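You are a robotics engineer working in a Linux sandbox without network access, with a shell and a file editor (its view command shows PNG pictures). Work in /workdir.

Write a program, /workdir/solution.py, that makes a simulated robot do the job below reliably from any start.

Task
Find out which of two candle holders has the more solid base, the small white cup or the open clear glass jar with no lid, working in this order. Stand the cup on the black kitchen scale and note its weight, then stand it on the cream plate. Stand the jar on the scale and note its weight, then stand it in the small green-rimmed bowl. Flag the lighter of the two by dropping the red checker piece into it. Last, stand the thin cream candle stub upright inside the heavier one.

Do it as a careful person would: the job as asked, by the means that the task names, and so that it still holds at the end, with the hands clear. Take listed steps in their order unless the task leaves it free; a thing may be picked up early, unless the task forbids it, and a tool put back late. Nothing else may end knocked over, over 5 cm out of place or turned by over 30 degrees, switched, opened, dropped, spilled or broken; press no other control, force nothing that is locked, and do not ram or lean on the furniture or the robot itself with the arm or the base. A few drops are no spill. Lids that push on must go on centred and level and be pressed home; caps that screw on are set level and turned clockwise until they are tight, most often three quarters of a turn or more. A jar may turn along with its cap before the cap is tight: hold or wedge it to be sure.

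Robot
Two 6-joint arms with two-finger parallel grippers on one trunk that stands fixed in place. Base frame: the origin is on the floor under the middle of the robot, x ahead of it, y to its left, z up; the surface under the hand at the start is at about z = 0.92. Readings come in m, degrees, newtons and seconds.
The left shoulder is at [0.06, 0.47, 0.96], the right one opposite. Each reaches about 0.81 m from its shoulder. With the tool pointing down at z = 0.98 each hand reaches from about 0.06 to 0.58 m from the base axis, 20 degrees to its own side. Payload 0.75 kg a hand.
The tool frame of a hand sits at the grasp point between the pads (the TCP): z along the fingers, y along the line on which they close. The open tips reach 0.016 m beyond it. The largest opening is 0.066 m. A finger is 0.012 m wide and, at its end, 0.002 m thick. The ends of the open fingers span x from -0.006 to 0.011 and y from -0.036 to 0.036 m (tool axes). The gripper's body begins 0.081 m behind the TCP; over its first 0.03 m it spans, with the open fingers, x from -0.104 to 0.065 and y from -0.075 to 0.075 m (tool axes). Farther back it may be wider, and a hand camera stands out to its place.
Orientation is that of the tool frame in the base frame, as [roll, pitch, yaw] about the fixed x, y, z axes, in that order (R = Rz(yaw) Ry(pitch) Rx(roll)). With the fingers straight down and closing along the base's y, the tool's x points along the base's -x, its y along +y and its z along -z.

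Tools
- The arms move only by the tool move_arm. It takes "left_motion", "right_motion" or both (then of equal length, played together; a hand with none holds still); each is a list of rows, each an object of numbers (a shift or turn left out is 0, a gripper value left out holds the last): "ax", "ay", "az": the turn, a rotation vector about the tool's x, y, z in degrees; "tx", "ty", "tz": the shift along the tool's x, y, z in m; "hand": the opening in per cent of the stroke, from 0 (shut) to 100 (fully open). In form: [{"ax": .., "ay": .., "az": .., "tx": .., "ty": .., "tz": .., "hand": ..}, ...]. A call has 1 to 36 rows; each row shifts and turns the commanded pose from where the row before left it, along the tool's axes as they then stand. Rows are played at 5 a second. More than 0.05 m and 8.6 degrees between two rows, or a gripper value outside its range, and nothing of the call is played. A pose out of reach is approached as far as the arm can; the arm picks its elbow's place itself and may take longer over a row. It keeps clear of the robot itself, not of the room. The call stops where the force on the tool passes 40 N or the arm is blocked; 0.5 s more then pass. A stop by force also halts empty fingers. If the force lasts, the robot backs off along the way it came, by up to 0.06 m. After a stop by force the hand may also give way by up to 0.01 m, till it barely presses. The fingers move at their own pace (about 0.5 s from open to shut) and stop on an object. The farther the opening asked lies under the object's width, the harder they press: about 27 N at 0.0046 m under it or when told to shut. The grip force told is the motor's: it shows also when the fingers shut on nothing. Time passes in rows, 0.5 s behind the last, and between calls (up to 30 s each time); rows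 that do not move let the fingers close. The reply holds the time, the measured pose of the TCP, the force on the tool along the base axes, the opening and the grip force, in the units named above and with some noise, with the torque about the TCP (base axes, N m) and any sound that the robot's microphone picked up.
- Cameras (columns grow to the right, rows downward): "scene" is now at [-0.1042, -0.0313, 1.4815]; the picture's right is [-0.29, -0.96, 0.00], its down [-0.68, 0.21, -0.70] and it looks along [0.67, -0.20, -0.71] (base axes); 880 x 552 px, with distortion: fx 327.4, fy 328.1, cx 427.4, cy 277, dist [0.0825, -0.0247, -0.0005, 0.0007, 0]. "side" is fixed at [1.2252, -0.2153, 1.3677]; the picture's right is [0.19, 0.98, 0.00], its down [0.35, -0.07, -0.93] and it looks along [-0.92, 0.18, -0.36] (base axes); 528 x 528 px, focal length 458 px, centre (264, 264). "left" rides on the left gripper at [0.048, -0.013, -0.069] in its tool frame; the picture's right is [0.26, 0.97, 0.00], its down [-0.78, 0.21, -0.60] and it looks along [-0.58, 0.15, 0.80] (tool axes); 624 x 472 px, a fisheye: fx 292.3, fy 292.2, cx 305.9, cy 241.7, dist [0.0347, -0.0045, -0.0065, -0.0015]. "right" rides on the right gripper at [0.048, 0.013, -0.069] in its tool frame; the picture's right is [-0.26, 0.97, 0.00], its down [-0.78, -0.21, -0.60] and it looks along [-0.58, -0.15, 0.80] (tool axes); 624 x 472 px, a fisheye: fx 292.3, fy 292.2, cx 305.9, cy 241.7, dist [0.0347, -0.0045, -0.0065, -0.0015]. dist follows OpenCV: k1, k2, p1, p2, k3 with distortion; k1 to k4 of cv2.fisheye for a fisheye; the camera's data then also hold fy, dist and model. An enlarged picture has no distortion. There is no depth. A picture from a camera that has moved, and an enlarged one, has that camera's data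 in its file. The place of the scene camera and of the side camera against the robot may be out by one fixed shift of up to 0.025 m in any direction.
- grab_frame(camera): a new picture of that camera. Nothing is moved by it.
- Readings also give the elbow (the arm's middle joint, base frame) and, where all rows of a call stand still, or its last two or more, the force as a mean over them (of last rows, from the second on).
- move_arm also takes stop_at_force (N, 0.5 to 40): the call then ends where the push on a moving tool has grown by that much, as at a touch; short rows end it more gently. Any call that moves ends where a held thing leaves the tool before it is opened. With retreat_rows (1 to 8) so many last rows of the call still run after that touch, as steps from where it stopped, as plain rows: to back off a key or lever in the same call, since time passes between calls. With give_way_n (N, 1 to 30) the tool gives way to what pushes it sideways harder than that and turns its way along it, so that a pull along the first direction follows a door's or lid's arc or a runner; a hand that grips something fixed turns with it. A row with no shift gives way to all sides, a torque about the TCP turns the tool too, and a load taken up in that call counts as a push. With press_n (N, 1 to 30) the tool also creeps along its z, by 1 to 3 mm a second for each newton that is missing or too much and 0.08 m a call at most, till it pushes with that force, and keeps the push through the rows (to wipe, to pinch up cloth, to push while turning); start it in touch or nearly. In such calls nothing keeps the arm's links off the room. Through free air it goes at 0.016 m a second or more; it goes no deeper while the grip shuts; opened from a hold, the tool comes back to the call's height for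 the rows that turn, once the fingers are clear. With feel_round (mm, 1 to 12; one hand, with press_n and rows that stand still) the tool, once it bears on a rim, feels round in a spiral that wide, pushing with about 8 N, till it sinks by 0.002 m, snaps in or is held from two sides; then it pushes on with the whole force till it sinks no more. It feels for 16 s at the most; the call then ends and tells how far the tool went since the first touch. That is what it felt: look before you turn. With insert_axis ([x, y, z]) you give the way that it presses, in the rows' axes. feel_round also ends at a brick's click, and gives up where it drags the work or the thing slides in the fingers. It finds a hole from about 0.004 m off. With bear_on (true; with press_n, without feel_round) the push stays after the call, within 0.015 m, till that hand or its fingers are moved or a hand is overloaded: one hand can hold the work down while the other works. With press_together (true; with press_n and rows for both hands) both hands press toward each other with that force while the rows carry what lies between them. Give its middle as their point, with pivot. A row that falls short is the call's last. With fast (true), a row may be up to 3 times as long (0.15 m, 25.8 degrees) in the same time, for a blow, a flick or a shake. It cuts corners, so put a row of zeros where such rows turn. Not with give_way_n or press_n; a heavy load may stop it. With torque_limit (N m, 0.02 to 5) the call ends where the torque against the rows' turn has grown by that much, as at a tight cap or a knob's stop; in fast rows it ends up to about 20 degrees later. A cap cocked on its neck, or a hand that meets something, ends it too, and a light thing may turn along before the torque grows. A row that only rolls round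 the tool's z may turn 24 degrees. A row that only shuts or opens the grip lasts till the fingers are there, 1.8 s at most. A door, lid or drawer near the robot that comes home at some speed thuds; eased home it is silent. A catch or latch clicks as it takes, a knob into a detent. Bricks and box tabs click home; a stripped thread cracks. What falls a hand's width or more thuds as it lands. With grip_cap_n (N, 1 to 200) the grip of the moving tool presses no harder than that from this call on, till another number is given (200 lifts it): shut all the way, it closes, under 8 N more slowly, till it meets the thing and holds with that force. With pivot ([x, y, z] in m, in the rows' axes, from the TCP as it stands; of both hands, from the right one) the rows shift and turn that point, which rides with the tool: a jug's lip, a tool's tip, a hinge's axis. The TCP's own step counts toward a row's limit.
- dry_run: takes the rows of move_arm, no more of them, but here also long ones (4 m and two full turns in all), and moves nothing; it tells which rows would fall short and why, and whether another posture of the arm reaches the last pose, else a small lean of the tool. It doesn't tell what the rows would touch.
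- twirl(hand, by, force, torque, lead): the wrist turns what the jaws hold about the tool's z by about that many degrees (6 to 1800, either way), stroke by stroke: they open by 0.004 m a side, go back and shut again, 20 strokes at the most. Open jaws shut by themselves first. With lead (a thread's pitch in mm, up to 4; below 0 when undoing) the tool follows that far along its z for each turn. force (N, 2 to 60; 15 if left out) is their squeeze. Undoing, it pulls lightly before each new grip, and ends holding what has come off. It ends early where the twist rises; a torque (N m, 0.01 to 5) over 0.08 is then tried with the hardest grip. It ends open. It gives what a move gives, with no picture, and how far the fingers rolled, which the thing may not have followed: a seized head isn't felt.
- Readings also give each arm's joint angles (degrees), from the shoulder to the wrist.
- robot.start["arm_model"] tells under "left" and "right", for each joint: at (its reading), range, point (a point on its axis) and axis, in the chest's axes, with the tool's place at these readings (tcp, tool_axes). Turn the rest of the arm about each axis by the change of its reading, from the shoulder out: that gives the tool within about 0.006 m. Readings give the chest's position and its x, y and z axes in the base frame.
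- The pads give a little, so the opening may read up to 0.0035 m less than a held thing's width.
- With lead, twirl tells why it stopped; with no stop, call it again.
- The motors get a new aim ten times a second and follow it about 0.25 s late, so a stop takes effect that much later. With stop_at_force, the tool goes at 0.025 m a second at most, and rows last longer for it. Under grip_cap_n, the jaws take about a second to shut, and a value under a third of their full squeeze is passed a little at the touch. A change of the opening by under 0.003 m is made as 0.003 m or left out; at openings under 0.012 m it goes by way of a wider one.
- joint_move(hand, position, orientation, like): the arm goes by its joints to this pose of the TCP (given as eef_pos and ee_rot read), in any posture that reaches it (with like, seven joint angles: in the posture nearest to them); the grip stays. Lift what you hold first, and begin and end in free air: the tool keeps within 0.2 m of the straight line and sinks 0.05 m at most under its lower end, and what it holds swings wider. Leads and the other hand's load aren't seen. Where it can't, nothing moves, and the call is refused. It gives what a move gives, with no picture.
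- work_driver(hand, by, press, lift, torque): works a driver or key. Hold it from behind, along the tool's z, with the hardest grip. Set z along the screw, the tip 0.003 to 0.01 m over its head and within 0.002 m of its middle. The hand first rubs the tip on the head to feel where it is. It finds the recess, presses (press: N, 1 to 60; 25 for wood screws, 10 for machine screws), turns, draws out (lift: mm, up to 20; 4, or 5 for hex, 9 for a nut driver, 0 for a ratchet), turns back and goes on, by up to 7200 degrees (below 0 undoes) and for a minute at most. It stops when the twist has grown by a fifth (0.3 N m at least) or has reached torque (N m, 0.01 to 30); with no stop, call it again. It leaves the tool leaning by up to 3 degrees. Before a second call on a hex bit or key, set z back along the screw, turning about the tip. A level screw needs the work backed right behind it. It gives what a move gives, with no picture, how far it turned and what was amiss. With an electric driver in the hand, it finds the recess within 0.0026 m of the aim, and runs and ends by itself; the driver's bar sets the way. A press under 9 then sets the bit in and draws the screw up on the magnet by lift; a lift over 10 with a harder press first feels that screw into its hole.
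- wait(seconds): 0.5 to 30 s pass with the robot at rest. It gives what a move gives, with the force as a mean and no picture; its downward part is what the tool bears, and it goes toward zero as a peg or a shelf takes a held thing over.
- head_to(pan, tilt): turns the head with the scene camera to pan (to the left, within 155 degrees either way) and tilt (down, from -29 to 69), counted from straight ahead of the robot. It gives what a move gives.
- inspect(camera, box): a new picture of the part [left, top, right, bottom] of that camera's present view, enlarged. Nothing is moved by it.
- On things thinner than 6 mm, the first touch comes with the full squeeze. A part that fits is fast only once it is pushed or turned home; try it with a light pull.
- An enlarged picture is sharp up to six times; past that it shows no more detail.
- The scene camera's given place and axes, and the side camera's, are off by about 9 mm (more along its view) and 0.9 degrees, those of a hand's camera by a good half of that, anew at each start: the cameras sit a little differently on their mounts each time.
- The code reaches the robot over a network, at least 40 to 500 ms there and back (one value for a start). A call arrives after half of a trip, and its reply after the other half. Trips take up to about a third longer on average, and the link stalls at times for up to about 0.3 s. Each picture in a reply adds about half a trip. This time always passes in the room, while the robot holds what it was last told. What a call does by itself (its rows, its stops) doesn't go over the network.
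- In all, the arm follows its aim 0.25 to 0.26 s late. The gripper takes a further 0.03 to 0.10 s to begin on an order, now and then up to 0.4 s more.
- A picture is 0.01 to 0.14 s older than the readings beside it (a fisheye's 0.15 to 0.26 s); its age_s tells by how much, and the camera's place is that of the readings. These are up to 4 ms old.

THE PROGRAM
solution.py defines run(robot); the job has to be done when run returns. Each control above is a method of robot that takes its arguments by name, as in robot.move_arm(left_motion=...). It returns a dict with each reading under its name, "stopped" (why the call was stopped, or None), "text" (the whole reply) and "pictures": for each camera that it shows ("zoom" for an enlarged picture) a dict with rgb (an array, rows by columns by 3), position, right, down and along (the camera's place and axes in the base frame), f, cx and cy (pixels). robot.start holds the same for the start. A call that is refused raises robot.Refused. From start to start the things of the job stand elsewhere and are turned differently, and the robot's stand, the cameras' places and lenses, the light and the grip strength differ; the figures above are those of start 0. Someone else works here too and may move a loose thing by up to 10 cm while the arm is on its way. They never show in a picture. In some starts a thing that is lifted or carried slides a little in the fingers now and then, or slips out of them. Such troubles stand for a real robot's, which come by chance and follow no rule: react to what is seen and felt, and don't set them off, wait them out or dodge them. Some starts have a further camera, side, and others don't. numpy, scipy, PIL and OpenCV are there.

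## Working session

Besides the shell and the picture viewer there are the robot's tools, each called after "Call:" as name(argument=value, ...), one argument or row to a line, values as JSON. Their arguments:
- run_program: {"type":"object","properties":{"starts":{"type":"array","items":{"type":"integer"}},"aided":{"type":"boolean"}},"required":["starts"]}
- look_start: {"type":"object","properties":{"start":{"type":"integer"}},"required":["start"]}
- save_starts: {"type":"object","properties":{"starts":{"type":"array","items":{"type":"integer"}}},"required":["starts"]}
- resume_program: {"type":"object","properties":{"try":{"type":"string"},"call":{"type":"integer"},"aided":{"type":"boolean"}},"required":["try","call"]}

Start 0 reads:
time: 0.0
left_eef_pos: [0.3009, 0.4702, 1.1917]
left_ee_rot: [-180.0, -0.5, -179.8]
left_force: [-0.1, -0.6, -0.1]
left_wrist_torque: [-0.02, 0.01, -0.01]
left_grip_width: 0.0661
left_finger_force: 0.1
left_joint angles: [-0.1, -16.7, 0.0, 81.6, 0.0, 115.6, 0.1]
left_elbow: [0.0308, 0.47, 1.2641]
right_eef_pos: [0.2703, -0.229, 1.1966]
right_ee_rot: [-179.6, -0.4, -179.9]
right_force: [0.3, -0.3, 1.2]
right_wrist_torque: [0.06, -0.01, 0.02]
right_grip_width: 0.0661
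right_finger_force: 0.1
right_joint angles: [48.9, -1.1, 0.0, 64.3, 0.1, 117.3, 48.8]
right_elbow: [0.0952, -0.4289, 1.2609]
chest position: [-0.0001, -0.0, 0.9601]
chest axes: [[1.0, 0.0, 0.0], [0.0, 1.0, 0.0], [0.0, 0.0, 1.0]]
head pan, tilt: [-16.9, 45.5]
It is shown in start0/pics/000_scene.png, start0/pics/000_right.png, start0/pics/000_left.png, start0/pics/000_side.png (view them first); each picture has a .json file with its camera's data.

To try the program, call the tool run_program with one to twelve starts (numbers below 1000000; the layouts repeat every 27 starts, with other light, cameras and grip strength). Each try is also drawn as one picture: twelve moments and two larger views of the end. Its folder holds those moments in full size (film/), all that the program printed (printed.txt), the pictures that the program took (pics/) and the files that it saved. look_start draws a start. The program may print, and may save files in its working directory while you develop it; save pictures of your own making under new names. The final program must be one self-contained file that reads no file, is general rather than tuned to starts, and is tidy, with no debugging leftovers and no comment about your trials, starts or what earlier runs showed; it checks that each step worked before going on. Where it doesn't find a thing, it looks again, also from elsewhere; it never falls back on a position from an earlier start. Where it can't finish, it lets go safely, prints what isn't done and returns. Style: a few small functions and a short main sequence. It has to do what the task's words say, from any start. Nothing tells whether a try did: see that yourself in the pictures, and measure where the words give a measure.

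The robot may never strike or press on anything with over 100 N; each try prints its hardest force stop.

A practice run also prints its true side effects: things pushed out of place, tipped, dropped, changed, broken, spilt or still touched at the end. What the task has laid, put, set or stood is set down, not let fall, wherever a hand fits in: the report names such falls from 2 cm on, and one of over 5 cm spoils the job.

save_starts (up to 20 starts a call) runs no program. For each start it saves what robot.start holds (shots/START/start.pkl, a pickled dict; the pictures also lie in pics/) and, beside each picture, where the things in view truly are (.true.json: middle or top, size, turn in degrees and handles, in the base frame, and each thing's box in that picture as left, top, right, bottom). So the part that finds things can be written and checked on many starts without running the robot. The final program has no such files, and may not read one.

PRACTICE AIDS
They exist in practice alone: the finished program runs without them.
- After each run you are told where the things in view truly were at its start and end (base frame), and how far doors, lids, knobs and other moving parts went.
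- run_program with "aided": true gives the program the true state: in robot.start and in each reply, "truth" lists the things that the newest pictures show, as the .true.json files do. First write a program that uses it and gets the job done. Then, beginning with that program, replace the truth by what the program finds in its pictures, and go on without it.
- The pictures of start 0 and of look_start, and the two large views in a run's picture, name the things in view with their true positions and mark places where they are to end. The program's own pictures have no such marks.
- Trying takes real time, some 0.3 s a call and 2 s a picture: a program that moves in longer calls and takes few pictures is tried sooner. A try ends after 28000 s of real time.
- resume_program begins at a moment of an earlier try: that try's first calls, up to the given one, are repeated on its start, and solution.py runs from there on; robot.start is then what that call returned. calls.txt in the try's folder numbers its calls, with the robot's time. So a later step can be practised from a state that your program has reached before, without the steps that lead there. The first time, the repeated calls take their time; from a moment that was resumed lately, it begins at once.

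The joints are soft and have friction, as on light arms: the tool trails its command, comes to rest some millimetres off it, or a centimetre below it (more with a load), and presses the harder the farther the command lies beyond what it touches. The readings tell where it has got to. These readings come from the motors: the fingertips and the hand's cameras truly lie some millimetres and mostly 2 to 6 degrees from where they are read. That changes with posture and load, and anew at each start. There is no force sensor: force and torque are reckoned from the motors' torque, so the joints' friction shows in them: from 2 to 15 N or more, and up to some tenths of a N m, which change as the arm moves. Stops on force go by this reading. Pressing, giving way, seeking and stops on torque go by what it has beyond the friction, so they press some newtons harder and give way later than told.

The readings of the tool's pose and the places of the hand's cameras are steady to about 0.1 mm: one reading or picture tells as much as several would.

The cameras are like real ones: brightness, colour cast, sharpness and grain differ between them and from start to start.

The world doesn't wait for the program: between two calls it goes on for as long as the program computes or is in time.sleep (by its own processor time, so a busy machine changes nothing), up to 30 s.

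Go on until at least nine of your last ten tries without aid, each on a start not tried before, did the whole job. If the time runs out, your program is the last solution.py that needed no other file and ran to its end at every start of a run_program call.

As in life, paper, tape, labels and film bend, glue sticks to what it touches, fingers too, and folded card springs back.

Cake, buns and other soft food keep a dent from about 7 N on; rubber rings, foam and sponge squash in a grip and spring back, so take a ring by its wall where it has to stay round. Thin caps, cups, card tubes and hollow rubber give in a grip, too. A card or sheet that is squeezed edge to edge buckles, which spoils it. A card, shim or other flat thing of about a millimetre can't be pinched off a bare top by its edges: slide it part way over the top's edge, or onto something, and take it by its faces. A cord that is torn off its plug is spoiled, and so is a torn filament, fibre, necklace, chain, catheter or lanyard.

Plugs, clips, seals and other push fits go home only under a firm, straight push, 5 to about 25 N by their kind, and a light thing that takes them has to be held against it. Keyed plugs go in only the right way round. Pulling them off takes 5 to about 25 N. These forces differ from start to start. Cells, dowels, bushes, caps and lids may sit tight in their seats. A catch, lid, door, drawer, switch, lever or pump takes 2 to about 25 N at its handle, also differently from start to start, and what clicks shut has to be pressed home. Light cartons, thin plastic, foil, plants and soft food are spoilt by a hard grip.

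```bash
cd /workdir; ls -laR . | head -50; nproc; free -g; python3 -c "import cv2, scipy, numpy; print(cv2.__version__, scipy.__version__, numpy.__version__)"; for f in start0/pics/*.json; do echo $f; cat $f; echo; done
```

```text
.:
total 16
drwxr-xr-x  4 agent agent 4096 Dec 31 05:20 .
drwxr-xr-x 22 root  root  4096 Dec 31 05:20 ..
drwxr-xr-x  2 agent agent 4096 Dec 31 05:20 pics
drwxr-xr-x  3 agent agent 4096 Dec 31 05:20 start0

./pics:
total 8
drwxr-xr-x 2 agent agent 4096 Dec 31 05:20 .
drwxr-xr-x 4 agent agent 4096 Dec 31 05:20 ..

./start0:
total 12
drwxr-xr-x 3 agent agent 4096 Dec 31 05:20 .
drwxr-xr-x 4 agent agent 4096 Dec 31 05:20 ..
drwxr-xr-x 2 agent agent 4096 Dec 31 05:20 pics

./start0/pics:
total 2076
drwxr-xr-x 2 agent agent   4096 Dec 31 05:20 .
drwxr-xr-x 3 agent agent   4096 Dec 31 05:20 ..
-rw-r--r-- 1 agent agent    273 Jan  1  1970 000_left.json
-rw-r--r-- 1 agent agent 418336 Jan  1  1970 000_left.png
-rw-r--r-- 1 agent agent    276 Jan  1  1970 000_right.json
-rw-r--r-- 1 agent agent 458205 Jan  1  1970 000_right.png
-rw-r--r-- 1 agent agent    279 Jan  1  1970 000_scene.json
-rw-r--r-- 1 agent agent 700529 Jan  1  1970 000_scene.png
-rw-r--r-- 1 agent agent    197 Jan  1  1970 000_side.json
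-rw-r--r-- 1 agent agent 513384 Jan  1  1970 000_side.png
2
               total        used        free      shared  buff/cache   available
Mem:               3           0           3           0           0           3
Swap:              0           0           0
4.12.0 1.16.1 2.3.5
start0/pics/000_left.json
{"position": [0.2536, 0.4568, 1.2613], "right": [-0.2588, 0.966, 0.0036], "down": [0.7804, 0.2069, 0.59], "along": [0.5691, 0.1554, -0.8074], "f": 292.3, "cx": 305.9, "cy": 241.7, "fy": 292.2, "dist": [0.0347, -0.0045, -0.0065, -0.0015], "model": "fisheye", "age_s": 0.185}
start0/pics/000_right.json
{"position": [0.2229, -0.2151, 1.2662], "right": [0.2549, 0.967, -0.0065], "down": [0.7804, -0.2018, 0.5918], "along": [0.5709, -0.1559, -0.806], "f": 292.3, "cx": 305.9, "cy": 241.7, "fy": 292.2, "dist": [0.0347, -0.0045, -0.0065, -0.0015], "model": "fisheye", "age_s": 0.19}
start0/pics/000_scene.json
{"position": [-0.1042, -0.0313, 1.4815], "right": [-0.2914, -0.9566, 0.0], "down": [-0.6818, 0.2077, -0.7015], "along": [0.671, -0.2044, -0.7127], "f": 327.4, "cx": 427.4, "cy": 277.0, "fy": 328.1, "dist": [0.0825, -0.0247, -0.0005, 0.0007, 0], "model": "radial", "age_s": 0.039}
start0/pics/000_side.json
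{"position": [1.2252, -0.2153, 1.3677], "right": [0.1932, 0.9812, 0.0], "down": [0.3513, -0.0692, -0.9337], "along": [-0.9161, 0.1804, -0.358], "f": 457.7, "cx": 264.0, "cy": 264.0, "age_s": 0.048}
```

View /workdir/start0/pics/000_scene.png

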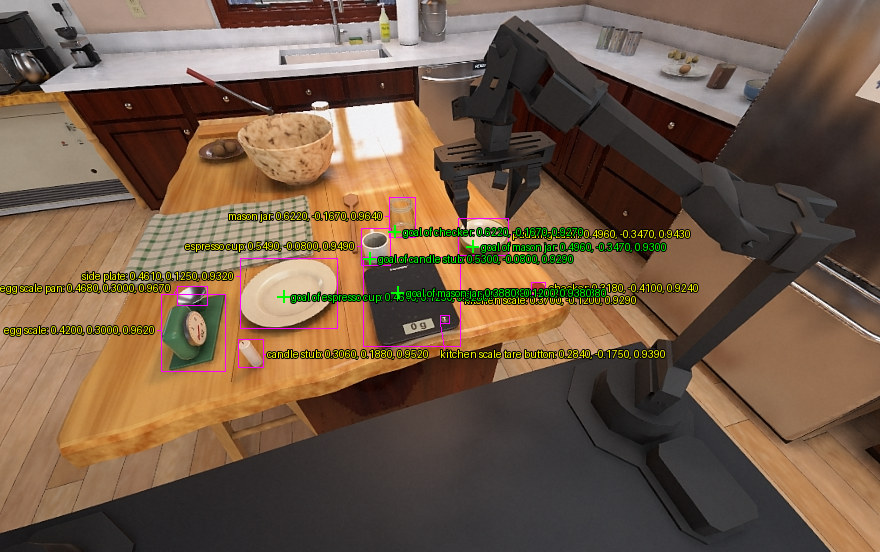

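View /workdir/start0/pics/000_right.png

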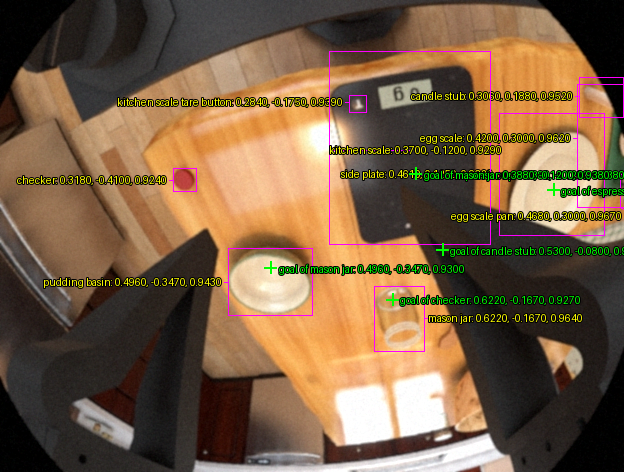

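View /workdir/start0/pics/000_left.png

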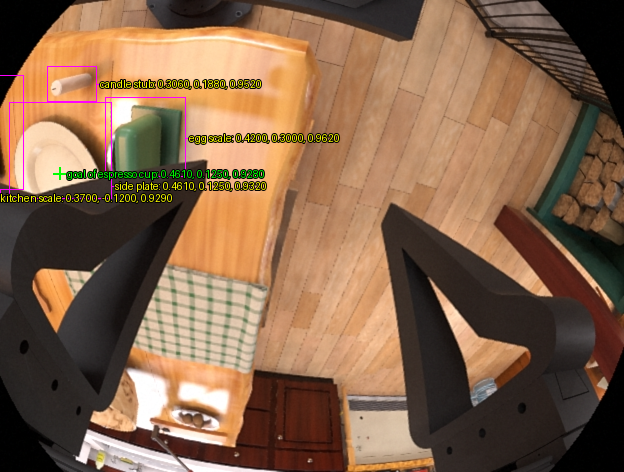

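View /workdir/start0/pics/000_side.png

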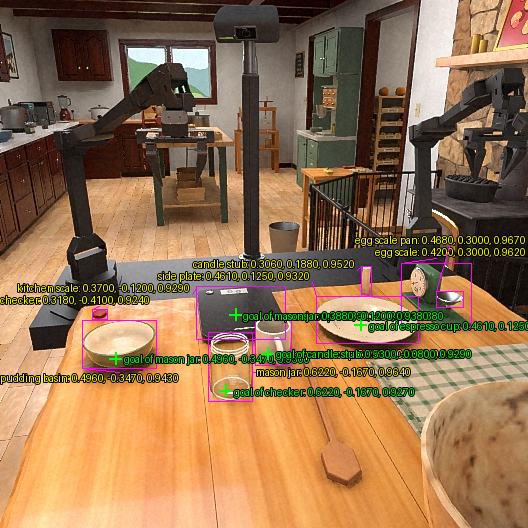

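Call:
save_starts(
  starts=[0,1,2,3,4,5,6,7,8,9,10,11,12,13,14,15,16,17,18,19],
)

```text
shots/0: start.pkl, pics/000_scene.true.json, pics/000_right.true.json, pics/000_left.true.json, pics/000_side.true.json
shots/1: start.pkl, pics/000_scene.true.json, pics/000_right.true.json, pics/000_left.true.json, pics/000_side.true.json
shots/2: start.pkl, pics/000_scene.true.json, pics/000_right.true.json, pics/000_left.true.json, pics/000_side.true.json
shots/3: start.pkl, pics/000_scene.true.json, pics/000_right.true.json, pics/000_left.true.json, pics/000_side.true.json
shots/4: start.pkl, pics/000_scene.true.json, pics/000_right.true.json, pics/000_left.true.json, pics/000_side.true.json
shots/5: start.pkl, pics/000_scene.true.json, pics/000_right.true.json, pics/000_left.true.json, pics/000_side.true.json
shots/6: start.pkl, pics/000_scene.true.json, pics/000_right.true.json, pics/000_left.true.json, pics/000_side.true.json
shots/7: start.pkl, pics/000_scene.true.json, pics/000_right.true.json, pics/000_left.true.json, pics/000_side.true.json
shots/8: start.pkl, pics/000_scene.true.json, pics/000_right.true.json, pics/000_left.true.json, pics/000_side.true.json
shots/9: start.pkl, pics/000_scene.true.json, pics/000_right.true.json, pics/000_left.true.json, pics/000_side.true.json
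shots/10: start.pkl, pics/000_scene.true.json, pics/000_right.true.json, pics/000_left.true.json, pics/000_side.true.json
shots/11: start.pkl, pics/000_scene.true.json, pics/000_right.true.json, pics/000_left.true.json, pics/000_side.true.json
shots/12: start.pkl, pics/000_scene.true.json, pics/000_right.true.json, pics/000_left.true.json, pics/000_side.true.json
shots/13: start.pkl, pics/000_scene.true.json, pics/000_right.true.json, pics/000_left.true.json, pics/000_side.true.json
shots/14: start.pkl, pics/000_scene.true.json, pics/000_right.true.json, pics/000_left.true.json, pics/000_side.true.json
shots/15: start.pkl, pics/000_scene.true.json, pics/000_right.true.json, pics/000_left.true.json, pics/000_side.true.json
shots/16: start.pkl, pics/000_scene.true.json, pics/000_right.true.json, pics/000_left.true.json, pics/000_side.true.json
shots/17: start.pkl, pics/000_scene.true.json, pics/000_right.true.json, pics/000_left.true.json, pics/000_side.true.json
shots/18: start.pkl, pics/000_scene.true.json, pics/000_right.true.json, pics/000_left.true.json, pics/000_side.true.json
shots/19: start.pkl, pics/000_scene.true.json, pics/000_right.true.json, pics/000_left.true.json, pics/000_side.true.json
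```

```bash
cd /workdir; ls -R shots/0; cat shots/0/pics/000_scene.true.json; echo; python3 -c "
import pickle
d=pickle.load(open('shots/0/start.pkl','rb'))
for k,v in d.items():
    if k=='pictures':
        for c,p in v.items(): print(c,{a:(b if a!='rgb' else b.shape) for a,b in p.items()})
    else: print(k,':',v)
"
```

```text
shots/0:
pics
start.pkl

shots/0/pics:
000_left.json
000_left.png
000_left.true.json
000_right.json
000_right.png
000_right.true.json
000_scene.json
000_scene.png
000_scene.true.json
000_side.json
000_side.png
000_side.true.json
{"time_s": 0.0, "things": [{"name": "espresso cup", "centre": [0.549, -0.08, 0.949], "size": [0.101, 0.062, 0.058], "yaw": 0.0, "tilt": 0, "foot_top_z": [0.92, 0.978], "handles": [[0.592, -0.08, 0.953]], "box": [361, 228, 390, 265]}, {"name": "kitchen scale pan", "top": [0.388, -0.12, 0.938], "size": [0.146, 0.14], "yaw": -90.0}, {"name": "side plate", "centre": [0.461, 0.125, 0.932], "size": [0.2, 0.2, 0.024], "yaw": 99.0, "tilt": 0, "foot_top_z": [0.92, 0.944], "box": [240, 258, 337, 328]}, {"name": "mason jar", "centre": [0.622, -0.167, 0.964], "size": [0.068, 0.065, 0.089], "yaw": 14.0, "tilt": 0, "foot_top_z": [0.92, 1.009], "box": [389, 197, 415, 237]}, {"name": "pudding basin", "centre": [0.496, -0.347, 0.943], "size": [0.123, 0.12, 0.045], "yaw": 59.0, "tilt": 0, "foot_top_z": [0.92, 0.965], "box": [458, 218, 508, 255]}, {"name": "checker", "centre": [0.318, -0.41, 0.924], "size": [0.03, 0.029, 0.009], "yaw": -27.0, "tilt": 0, "foot_top_z": [0.92, 0.929], "box": [531, 282, 545, 294]}, {"name": "candle stub", "centre": [0.306, 0.188, 0.952], "size": [0.019, 0.018, 0.064], "yaw": 101.0, "tilt": 0, "foot_top_z": [0.92, 0.984], "box": [238, 339, 263, 367]}, {"name": "kitchen scale tare button", "centre": [0.284, -0.175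, 0.939], "handles": [[0.284, -0.175, 0.941]], "moves": "slides", "axis": [0.0, 0.0, -1.0], "now": -0.0, "shut_open": [0.0, 0.002], "box": [440, 315, 449, 323]}, {"name": "kitchen scale", "centre": [0.37, -0.12, 0.929], "size": [0.17, 0.22, 0.018], "yaw": -90.0, "tilt": 0, "foot_top_z": [0.92, 0.938], "box": [363, 257, 460, 346]}, {"name": "egg scale", "centre": [0.42, 0.3, 0.962], "size": [0.17, 0.07, 0.085], "yaw": 0.0, "tilt": 0, "foot_top_z": [0.92, 1.005], "box": [161, 294, 225, 371]}, {"name": "egg scale pan", "centre": [0.468, 0.3, 0.967], "moves": "slides", "axis": [0.0, 0.0, -1.0], "now": 0.0001, "shut_open": [0.0, 0.006], "box": [177, 286, 207, 305]}]}
stopped : None
text : time: 0.0
left_eef_pos: [0.3009, 0.4702, 1.1917]
left_ee_rot: [-180.0, -0.5, -179.8]
left_force: [-0.1, -0.6, -0.1]
left_wrist_torque: [-0.02, 0.01, -0.01]
left_grip_width: 0.0661
left_finger_force: 0.1
left_joint angles: [-0.1, -16.7, 0.0, 81.6, 0.0, 115.6, 0.1]
left_elbow: [0.0308, 0.47, 1.2641]
right_eef_pos: [0.2703, -0.229, 1.1966]
right_ee_rot: [-179.6, -0.4, -179.9]
right_force: [0.3, -0.3, 1.2]
right_wrist_torque: [0.06, -0.01, 0.02]
right_grip_width: 0.0661
right_finger_force: 0.1
right_joint angles: [48.9, -1.1, 0.0, 64.3, 0.1, 117.3, 48.8]
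right_elbow: [0.0952, -0.4289, 1.2609]
chest position: [-0.0001, -0.0, 0.9601]
chest axes: [[1.0, 0.0, 0.0], [0.0, 1.0, 0.0], [0.0, 0.0, 1.0]]
head pan, tilt: [-16.9, 45.5]
time : 0.0
left_eef_pos : [0.3009, 0.4702, 1.1917]
left_ee_rot : [-180.0, -0.5, -179.8]
left_force : [-0.1, -0.6, -0.1]
left_wrist_torque : [-0.02, 0.01, -0.01]
left_grip_width : 0.0661
left_finger_force : 0.1
left_joint angles : [-0.1, -16.7, 0.0, 81.6, 0.0, 115.6, 0.1]
left_elbow : [0.0308, 0.47, 1.2641]
right_eef_pos : [0.2703, -0.229, 1.1966]
right_ee_rot : [-179.6, -0.4, -179.9]
right_force : [0.3, -0.3, 1.2]
right_wrist_torque : [0.06, -0.01, 0.02]
right_grip_width : 0.0661
right_finger_force : 0.1
right_joint angles : [48.9, -1.1, 0.0, 64.3, 0.1, 117.3, 48.8]
right_elbow : [0.0952, -0.4289, 1.2609]
chest position : [-0.0001, -0.0, 0.9601]
chest axes : [[1.0, 0.0, 0.0], [0.0, 1.0, 0.0], [0.0, 0.0, 1.0]]
head pan, tilt : [-16.9, 45.5]
scene {'position': array([-0.1042, -0.0313,  1.4815]), 'right': array([-0.2914, -0.9566,  0.    ]), 'down': array([-0.6818,  0.2077, -0.7015]), 'along': array([ 0.671 , -0.2044, -0.7127]), 'f': 327.4, 'cx': 427.4, 'cy': 277.0, 'fy': 328.1, 'dist': array([ 0.0825, -0.0247, -0.0005,  0.0007,  0.    ]), 'model': 'radial', 'age_s': 0.039, 'rgb': (552, 880, 3)}
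right {'position': array([ 0.2229, -0.2151,  1.2662]), 'right': array([ 0.2549,  0.967 , -0.0065]), 'down': array([ 0.7804, -0.2018,  0.5918]), 'along': array([ 0.5709, -0.1559, -0.806 ]), 'f': 292.3, 'cx': 305.9, 'cy': 241.7, 'fy': 292.2, 'dist': array([ 0.0347, -0.0045, -0.0065, -0.0015]), 'model': 'fisheye', 'age_s': 0.19, 'rgb': (472, 624, 3)}
left {'position': array([0.2536, 0.4568, 1.2613]), 'right': array([-0.2588,  0.966 ,  0.0036]), 'down': array([0.7804, 0.2069, 0.59  ]), 'along': array([ 0.5691,  0.1554, -0.8074]), 'f': 292.3, 'cx': 305.9, 'cy': 241.7, 'fy': 292.2, 'dist': array([ 0.0347, -0.0045, -0.0065, -0.0015]), 'model': 'fisheye', 'age_s': 0.185, 'rgb': (472, 624, 3)}
side {'position': array([ 1.2252, -0.2153,  1.3677]), 'right': array([0.1932, 0.9812, 0.    ]), 'down': array([ 0.3513, -0.0692, -0.9337]), 'along': array([-0.9161,  0.1804, -0.358 ]), 'f': 457.7, 'cx': 264.0, 'cy': 264.0, 'age_s': 0.048, 'rgb': (528, 528, 3)}
arm_model : {'left': {'at': [-0.06, -16.66, 0.0, 81.61, 0.03, 115.6, 0.09], 'range': [[-175.0, 175.0], [-104.0, 70.0], [0.0, 0.0], [2.0, 178.0], [-175.0, 175.0], [-105.0, 126.0], [-175.0, 175.0]], 'point': [[0.06, 0.47, -0.0481], [0.06, 0.47, 0.0], [0.06, 0.47, 0.0], [0.0311, 0.47, 0.3045], [0.2122, 0.4702, 0.3892], [0.3028, 0.4702, 0.4315], [0.3018, 0.4702, 0.3268]], 'axis': [[0.0, 0.0, -1.0], [-0.001, 1.0, 0.0], [0.0, 0.0, 0.0], [-0.001, 1.0, 0.0], [-0.9059, -0.0009, -0.4234], [-0.0008, 1.0, -0.0004], [0.0096, 0.0004, 1.0]], 'slides': [False, False, False, False, False, False, False], 'tcp': [0.301, 0.4702, 0.2318], 'tool_axes': [[-1.0, -0.0031, 0.0088], [-0.0032, 1.0, -0.0004], [-0.0088, -0.0004, -1.0]]}, 'right': {'at': [48.86, -1.07, 0.0, 64.31, 0.1, 117.34, 48.78], 'range': [[-175.0, 175.0], [-104.0, 70.0], [0.0, 0.0], [2.0, 178.0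], [-175.0, 175.0], [-105.0, 126.0], [-175.0, 175.0]], 'point': [[0.06, -0.47, -0.048], [0.06, -0.47, 0.0], [0.06, -0.47, 0.0], [0.0955, -0.4294, 0.3011], [0.213, -0.2949, 0.3911], [0.2717, -0.2277, 0.4361], [0.2709, -0.2283, 0.3314]], 'axis': [[0.0, 0.0, 1.0], [-0.7531, 0.6579, 0.0], [0.0, 0.0, 0.0], [-0.7531, 0.6579, 0.0], [0.5875, 0.6724, 0.4503], [-0.7536, 0.6573, 0.0016], [-0.0079, -0.0066, -0.9999]], 'slides': [False, False, False, False, False, False, False], 'tcp': [0.2702, -0.229, 0.2364], 'tool_axes': [[-1.0, -0.0013, 0.0071], [-0.0014, 1.0, -0.0066], [-0.0071, -0.0066, -1.0]]}}
```

Call:
save_starts(
  starts=[20,21,22,23,24,25,26,27,28,29,30,31,32,33,34,35,36,37,38,39],
)

```text
shots/20: start.pkl, pics/000_scene.true.json, pics/000_right.true.json, pics/000_left.true.json, pics/000_side.true.json
shots/21: start.pkl, pics/000_scene.true.json, pics/000_right.true.json, pics/000_left.true.json, pics/000_side.true.json
shots/22: start.pkl, pics/000_scene.true.json, pics/000_right.true.json, pics/000_left.true.json, pics/000_side.true.json
shots/23: start.pkl, pics/000_scene.true.json, pics/000_right.true.json, pics/000_left.true.json, pics/000_side.true.json
shots/24: start.pkl, pics/000_scene.true.json, pics/000_right.true.json, pics/000_left.true.json, pics/000_side.true.json
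shots/25: start.pkl, pics/000_scene.true.json, pics/000_right.true.json, pics/000_left.true.json, pics/000_side.true.json
shots/26: start.pkl, pics/000_scene.true.json, pics/000_right.true.json, pics/000_left.true.json, pics/000_side.true.json
shots/27: start.pkl, pics/000_scene.true.json, pics/000_right.true.json, pics/000_left.true.json, pics/000_side.true.json
shots/28: start.pkl, pics/000_scene.true.json, pics/000_right.true.json, pics/000_left.true.json, pics/000_side.true.json
shots/29: start.pkl, pics/000_scene.true.json, pics/000_right.true.json, pics/000_left.true.json, pics/000_side.true.json
shots/30: start.pkl, pics/000_scene.true.json, pics/000_right.true.json, pics/000_left.true.json, pics/000_side.true.json
shots/31: start.pkl, pics/000_scene.true.json, pics/000_right.true.json, pics/000_left.true.json, pics/000_side.true.json
shots/32: start.pkl, pics/000_scene.true.json, pics/000_right.true.json, pics/000_left.true.json, pics/000_side.true.json
shots/33: start.pkl, pics/000_scene.true.json, pics/000_right.true.json, pics/000_left.true.json, pics/000_side.true.json
shots/34: start.pkl, pics/000_scene.true.json, pics/000_right.true.json, pics/000_left.true.json, pics/000_side.true.json
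shots/35: start.pkl, pics/000_scene.true.json, pics/000_right.true.json, pics/000_left.true.json, pics/000_side.true.json
shots/36: start.pkl, pics/000_scene.true.json, pics/000_right.true.json, pics/000_left.true.json, pics/000_side.true.json
shots/37: start.pkl, pics/000_scene.true.json, pics/000_right.true.json, pics/000_left.true.json, pics/000_side.true.json
shots/38: start.pkl, pics/000_scene.true.json, pics/000_right.true.json, pics/000_left.true.json, pics/000_side.true.json
shots/39: start.pkl, pics/000_scene.true.json, pics/000_right.true.json, pics/000_left.true.json, pics/000_side.true.json
```

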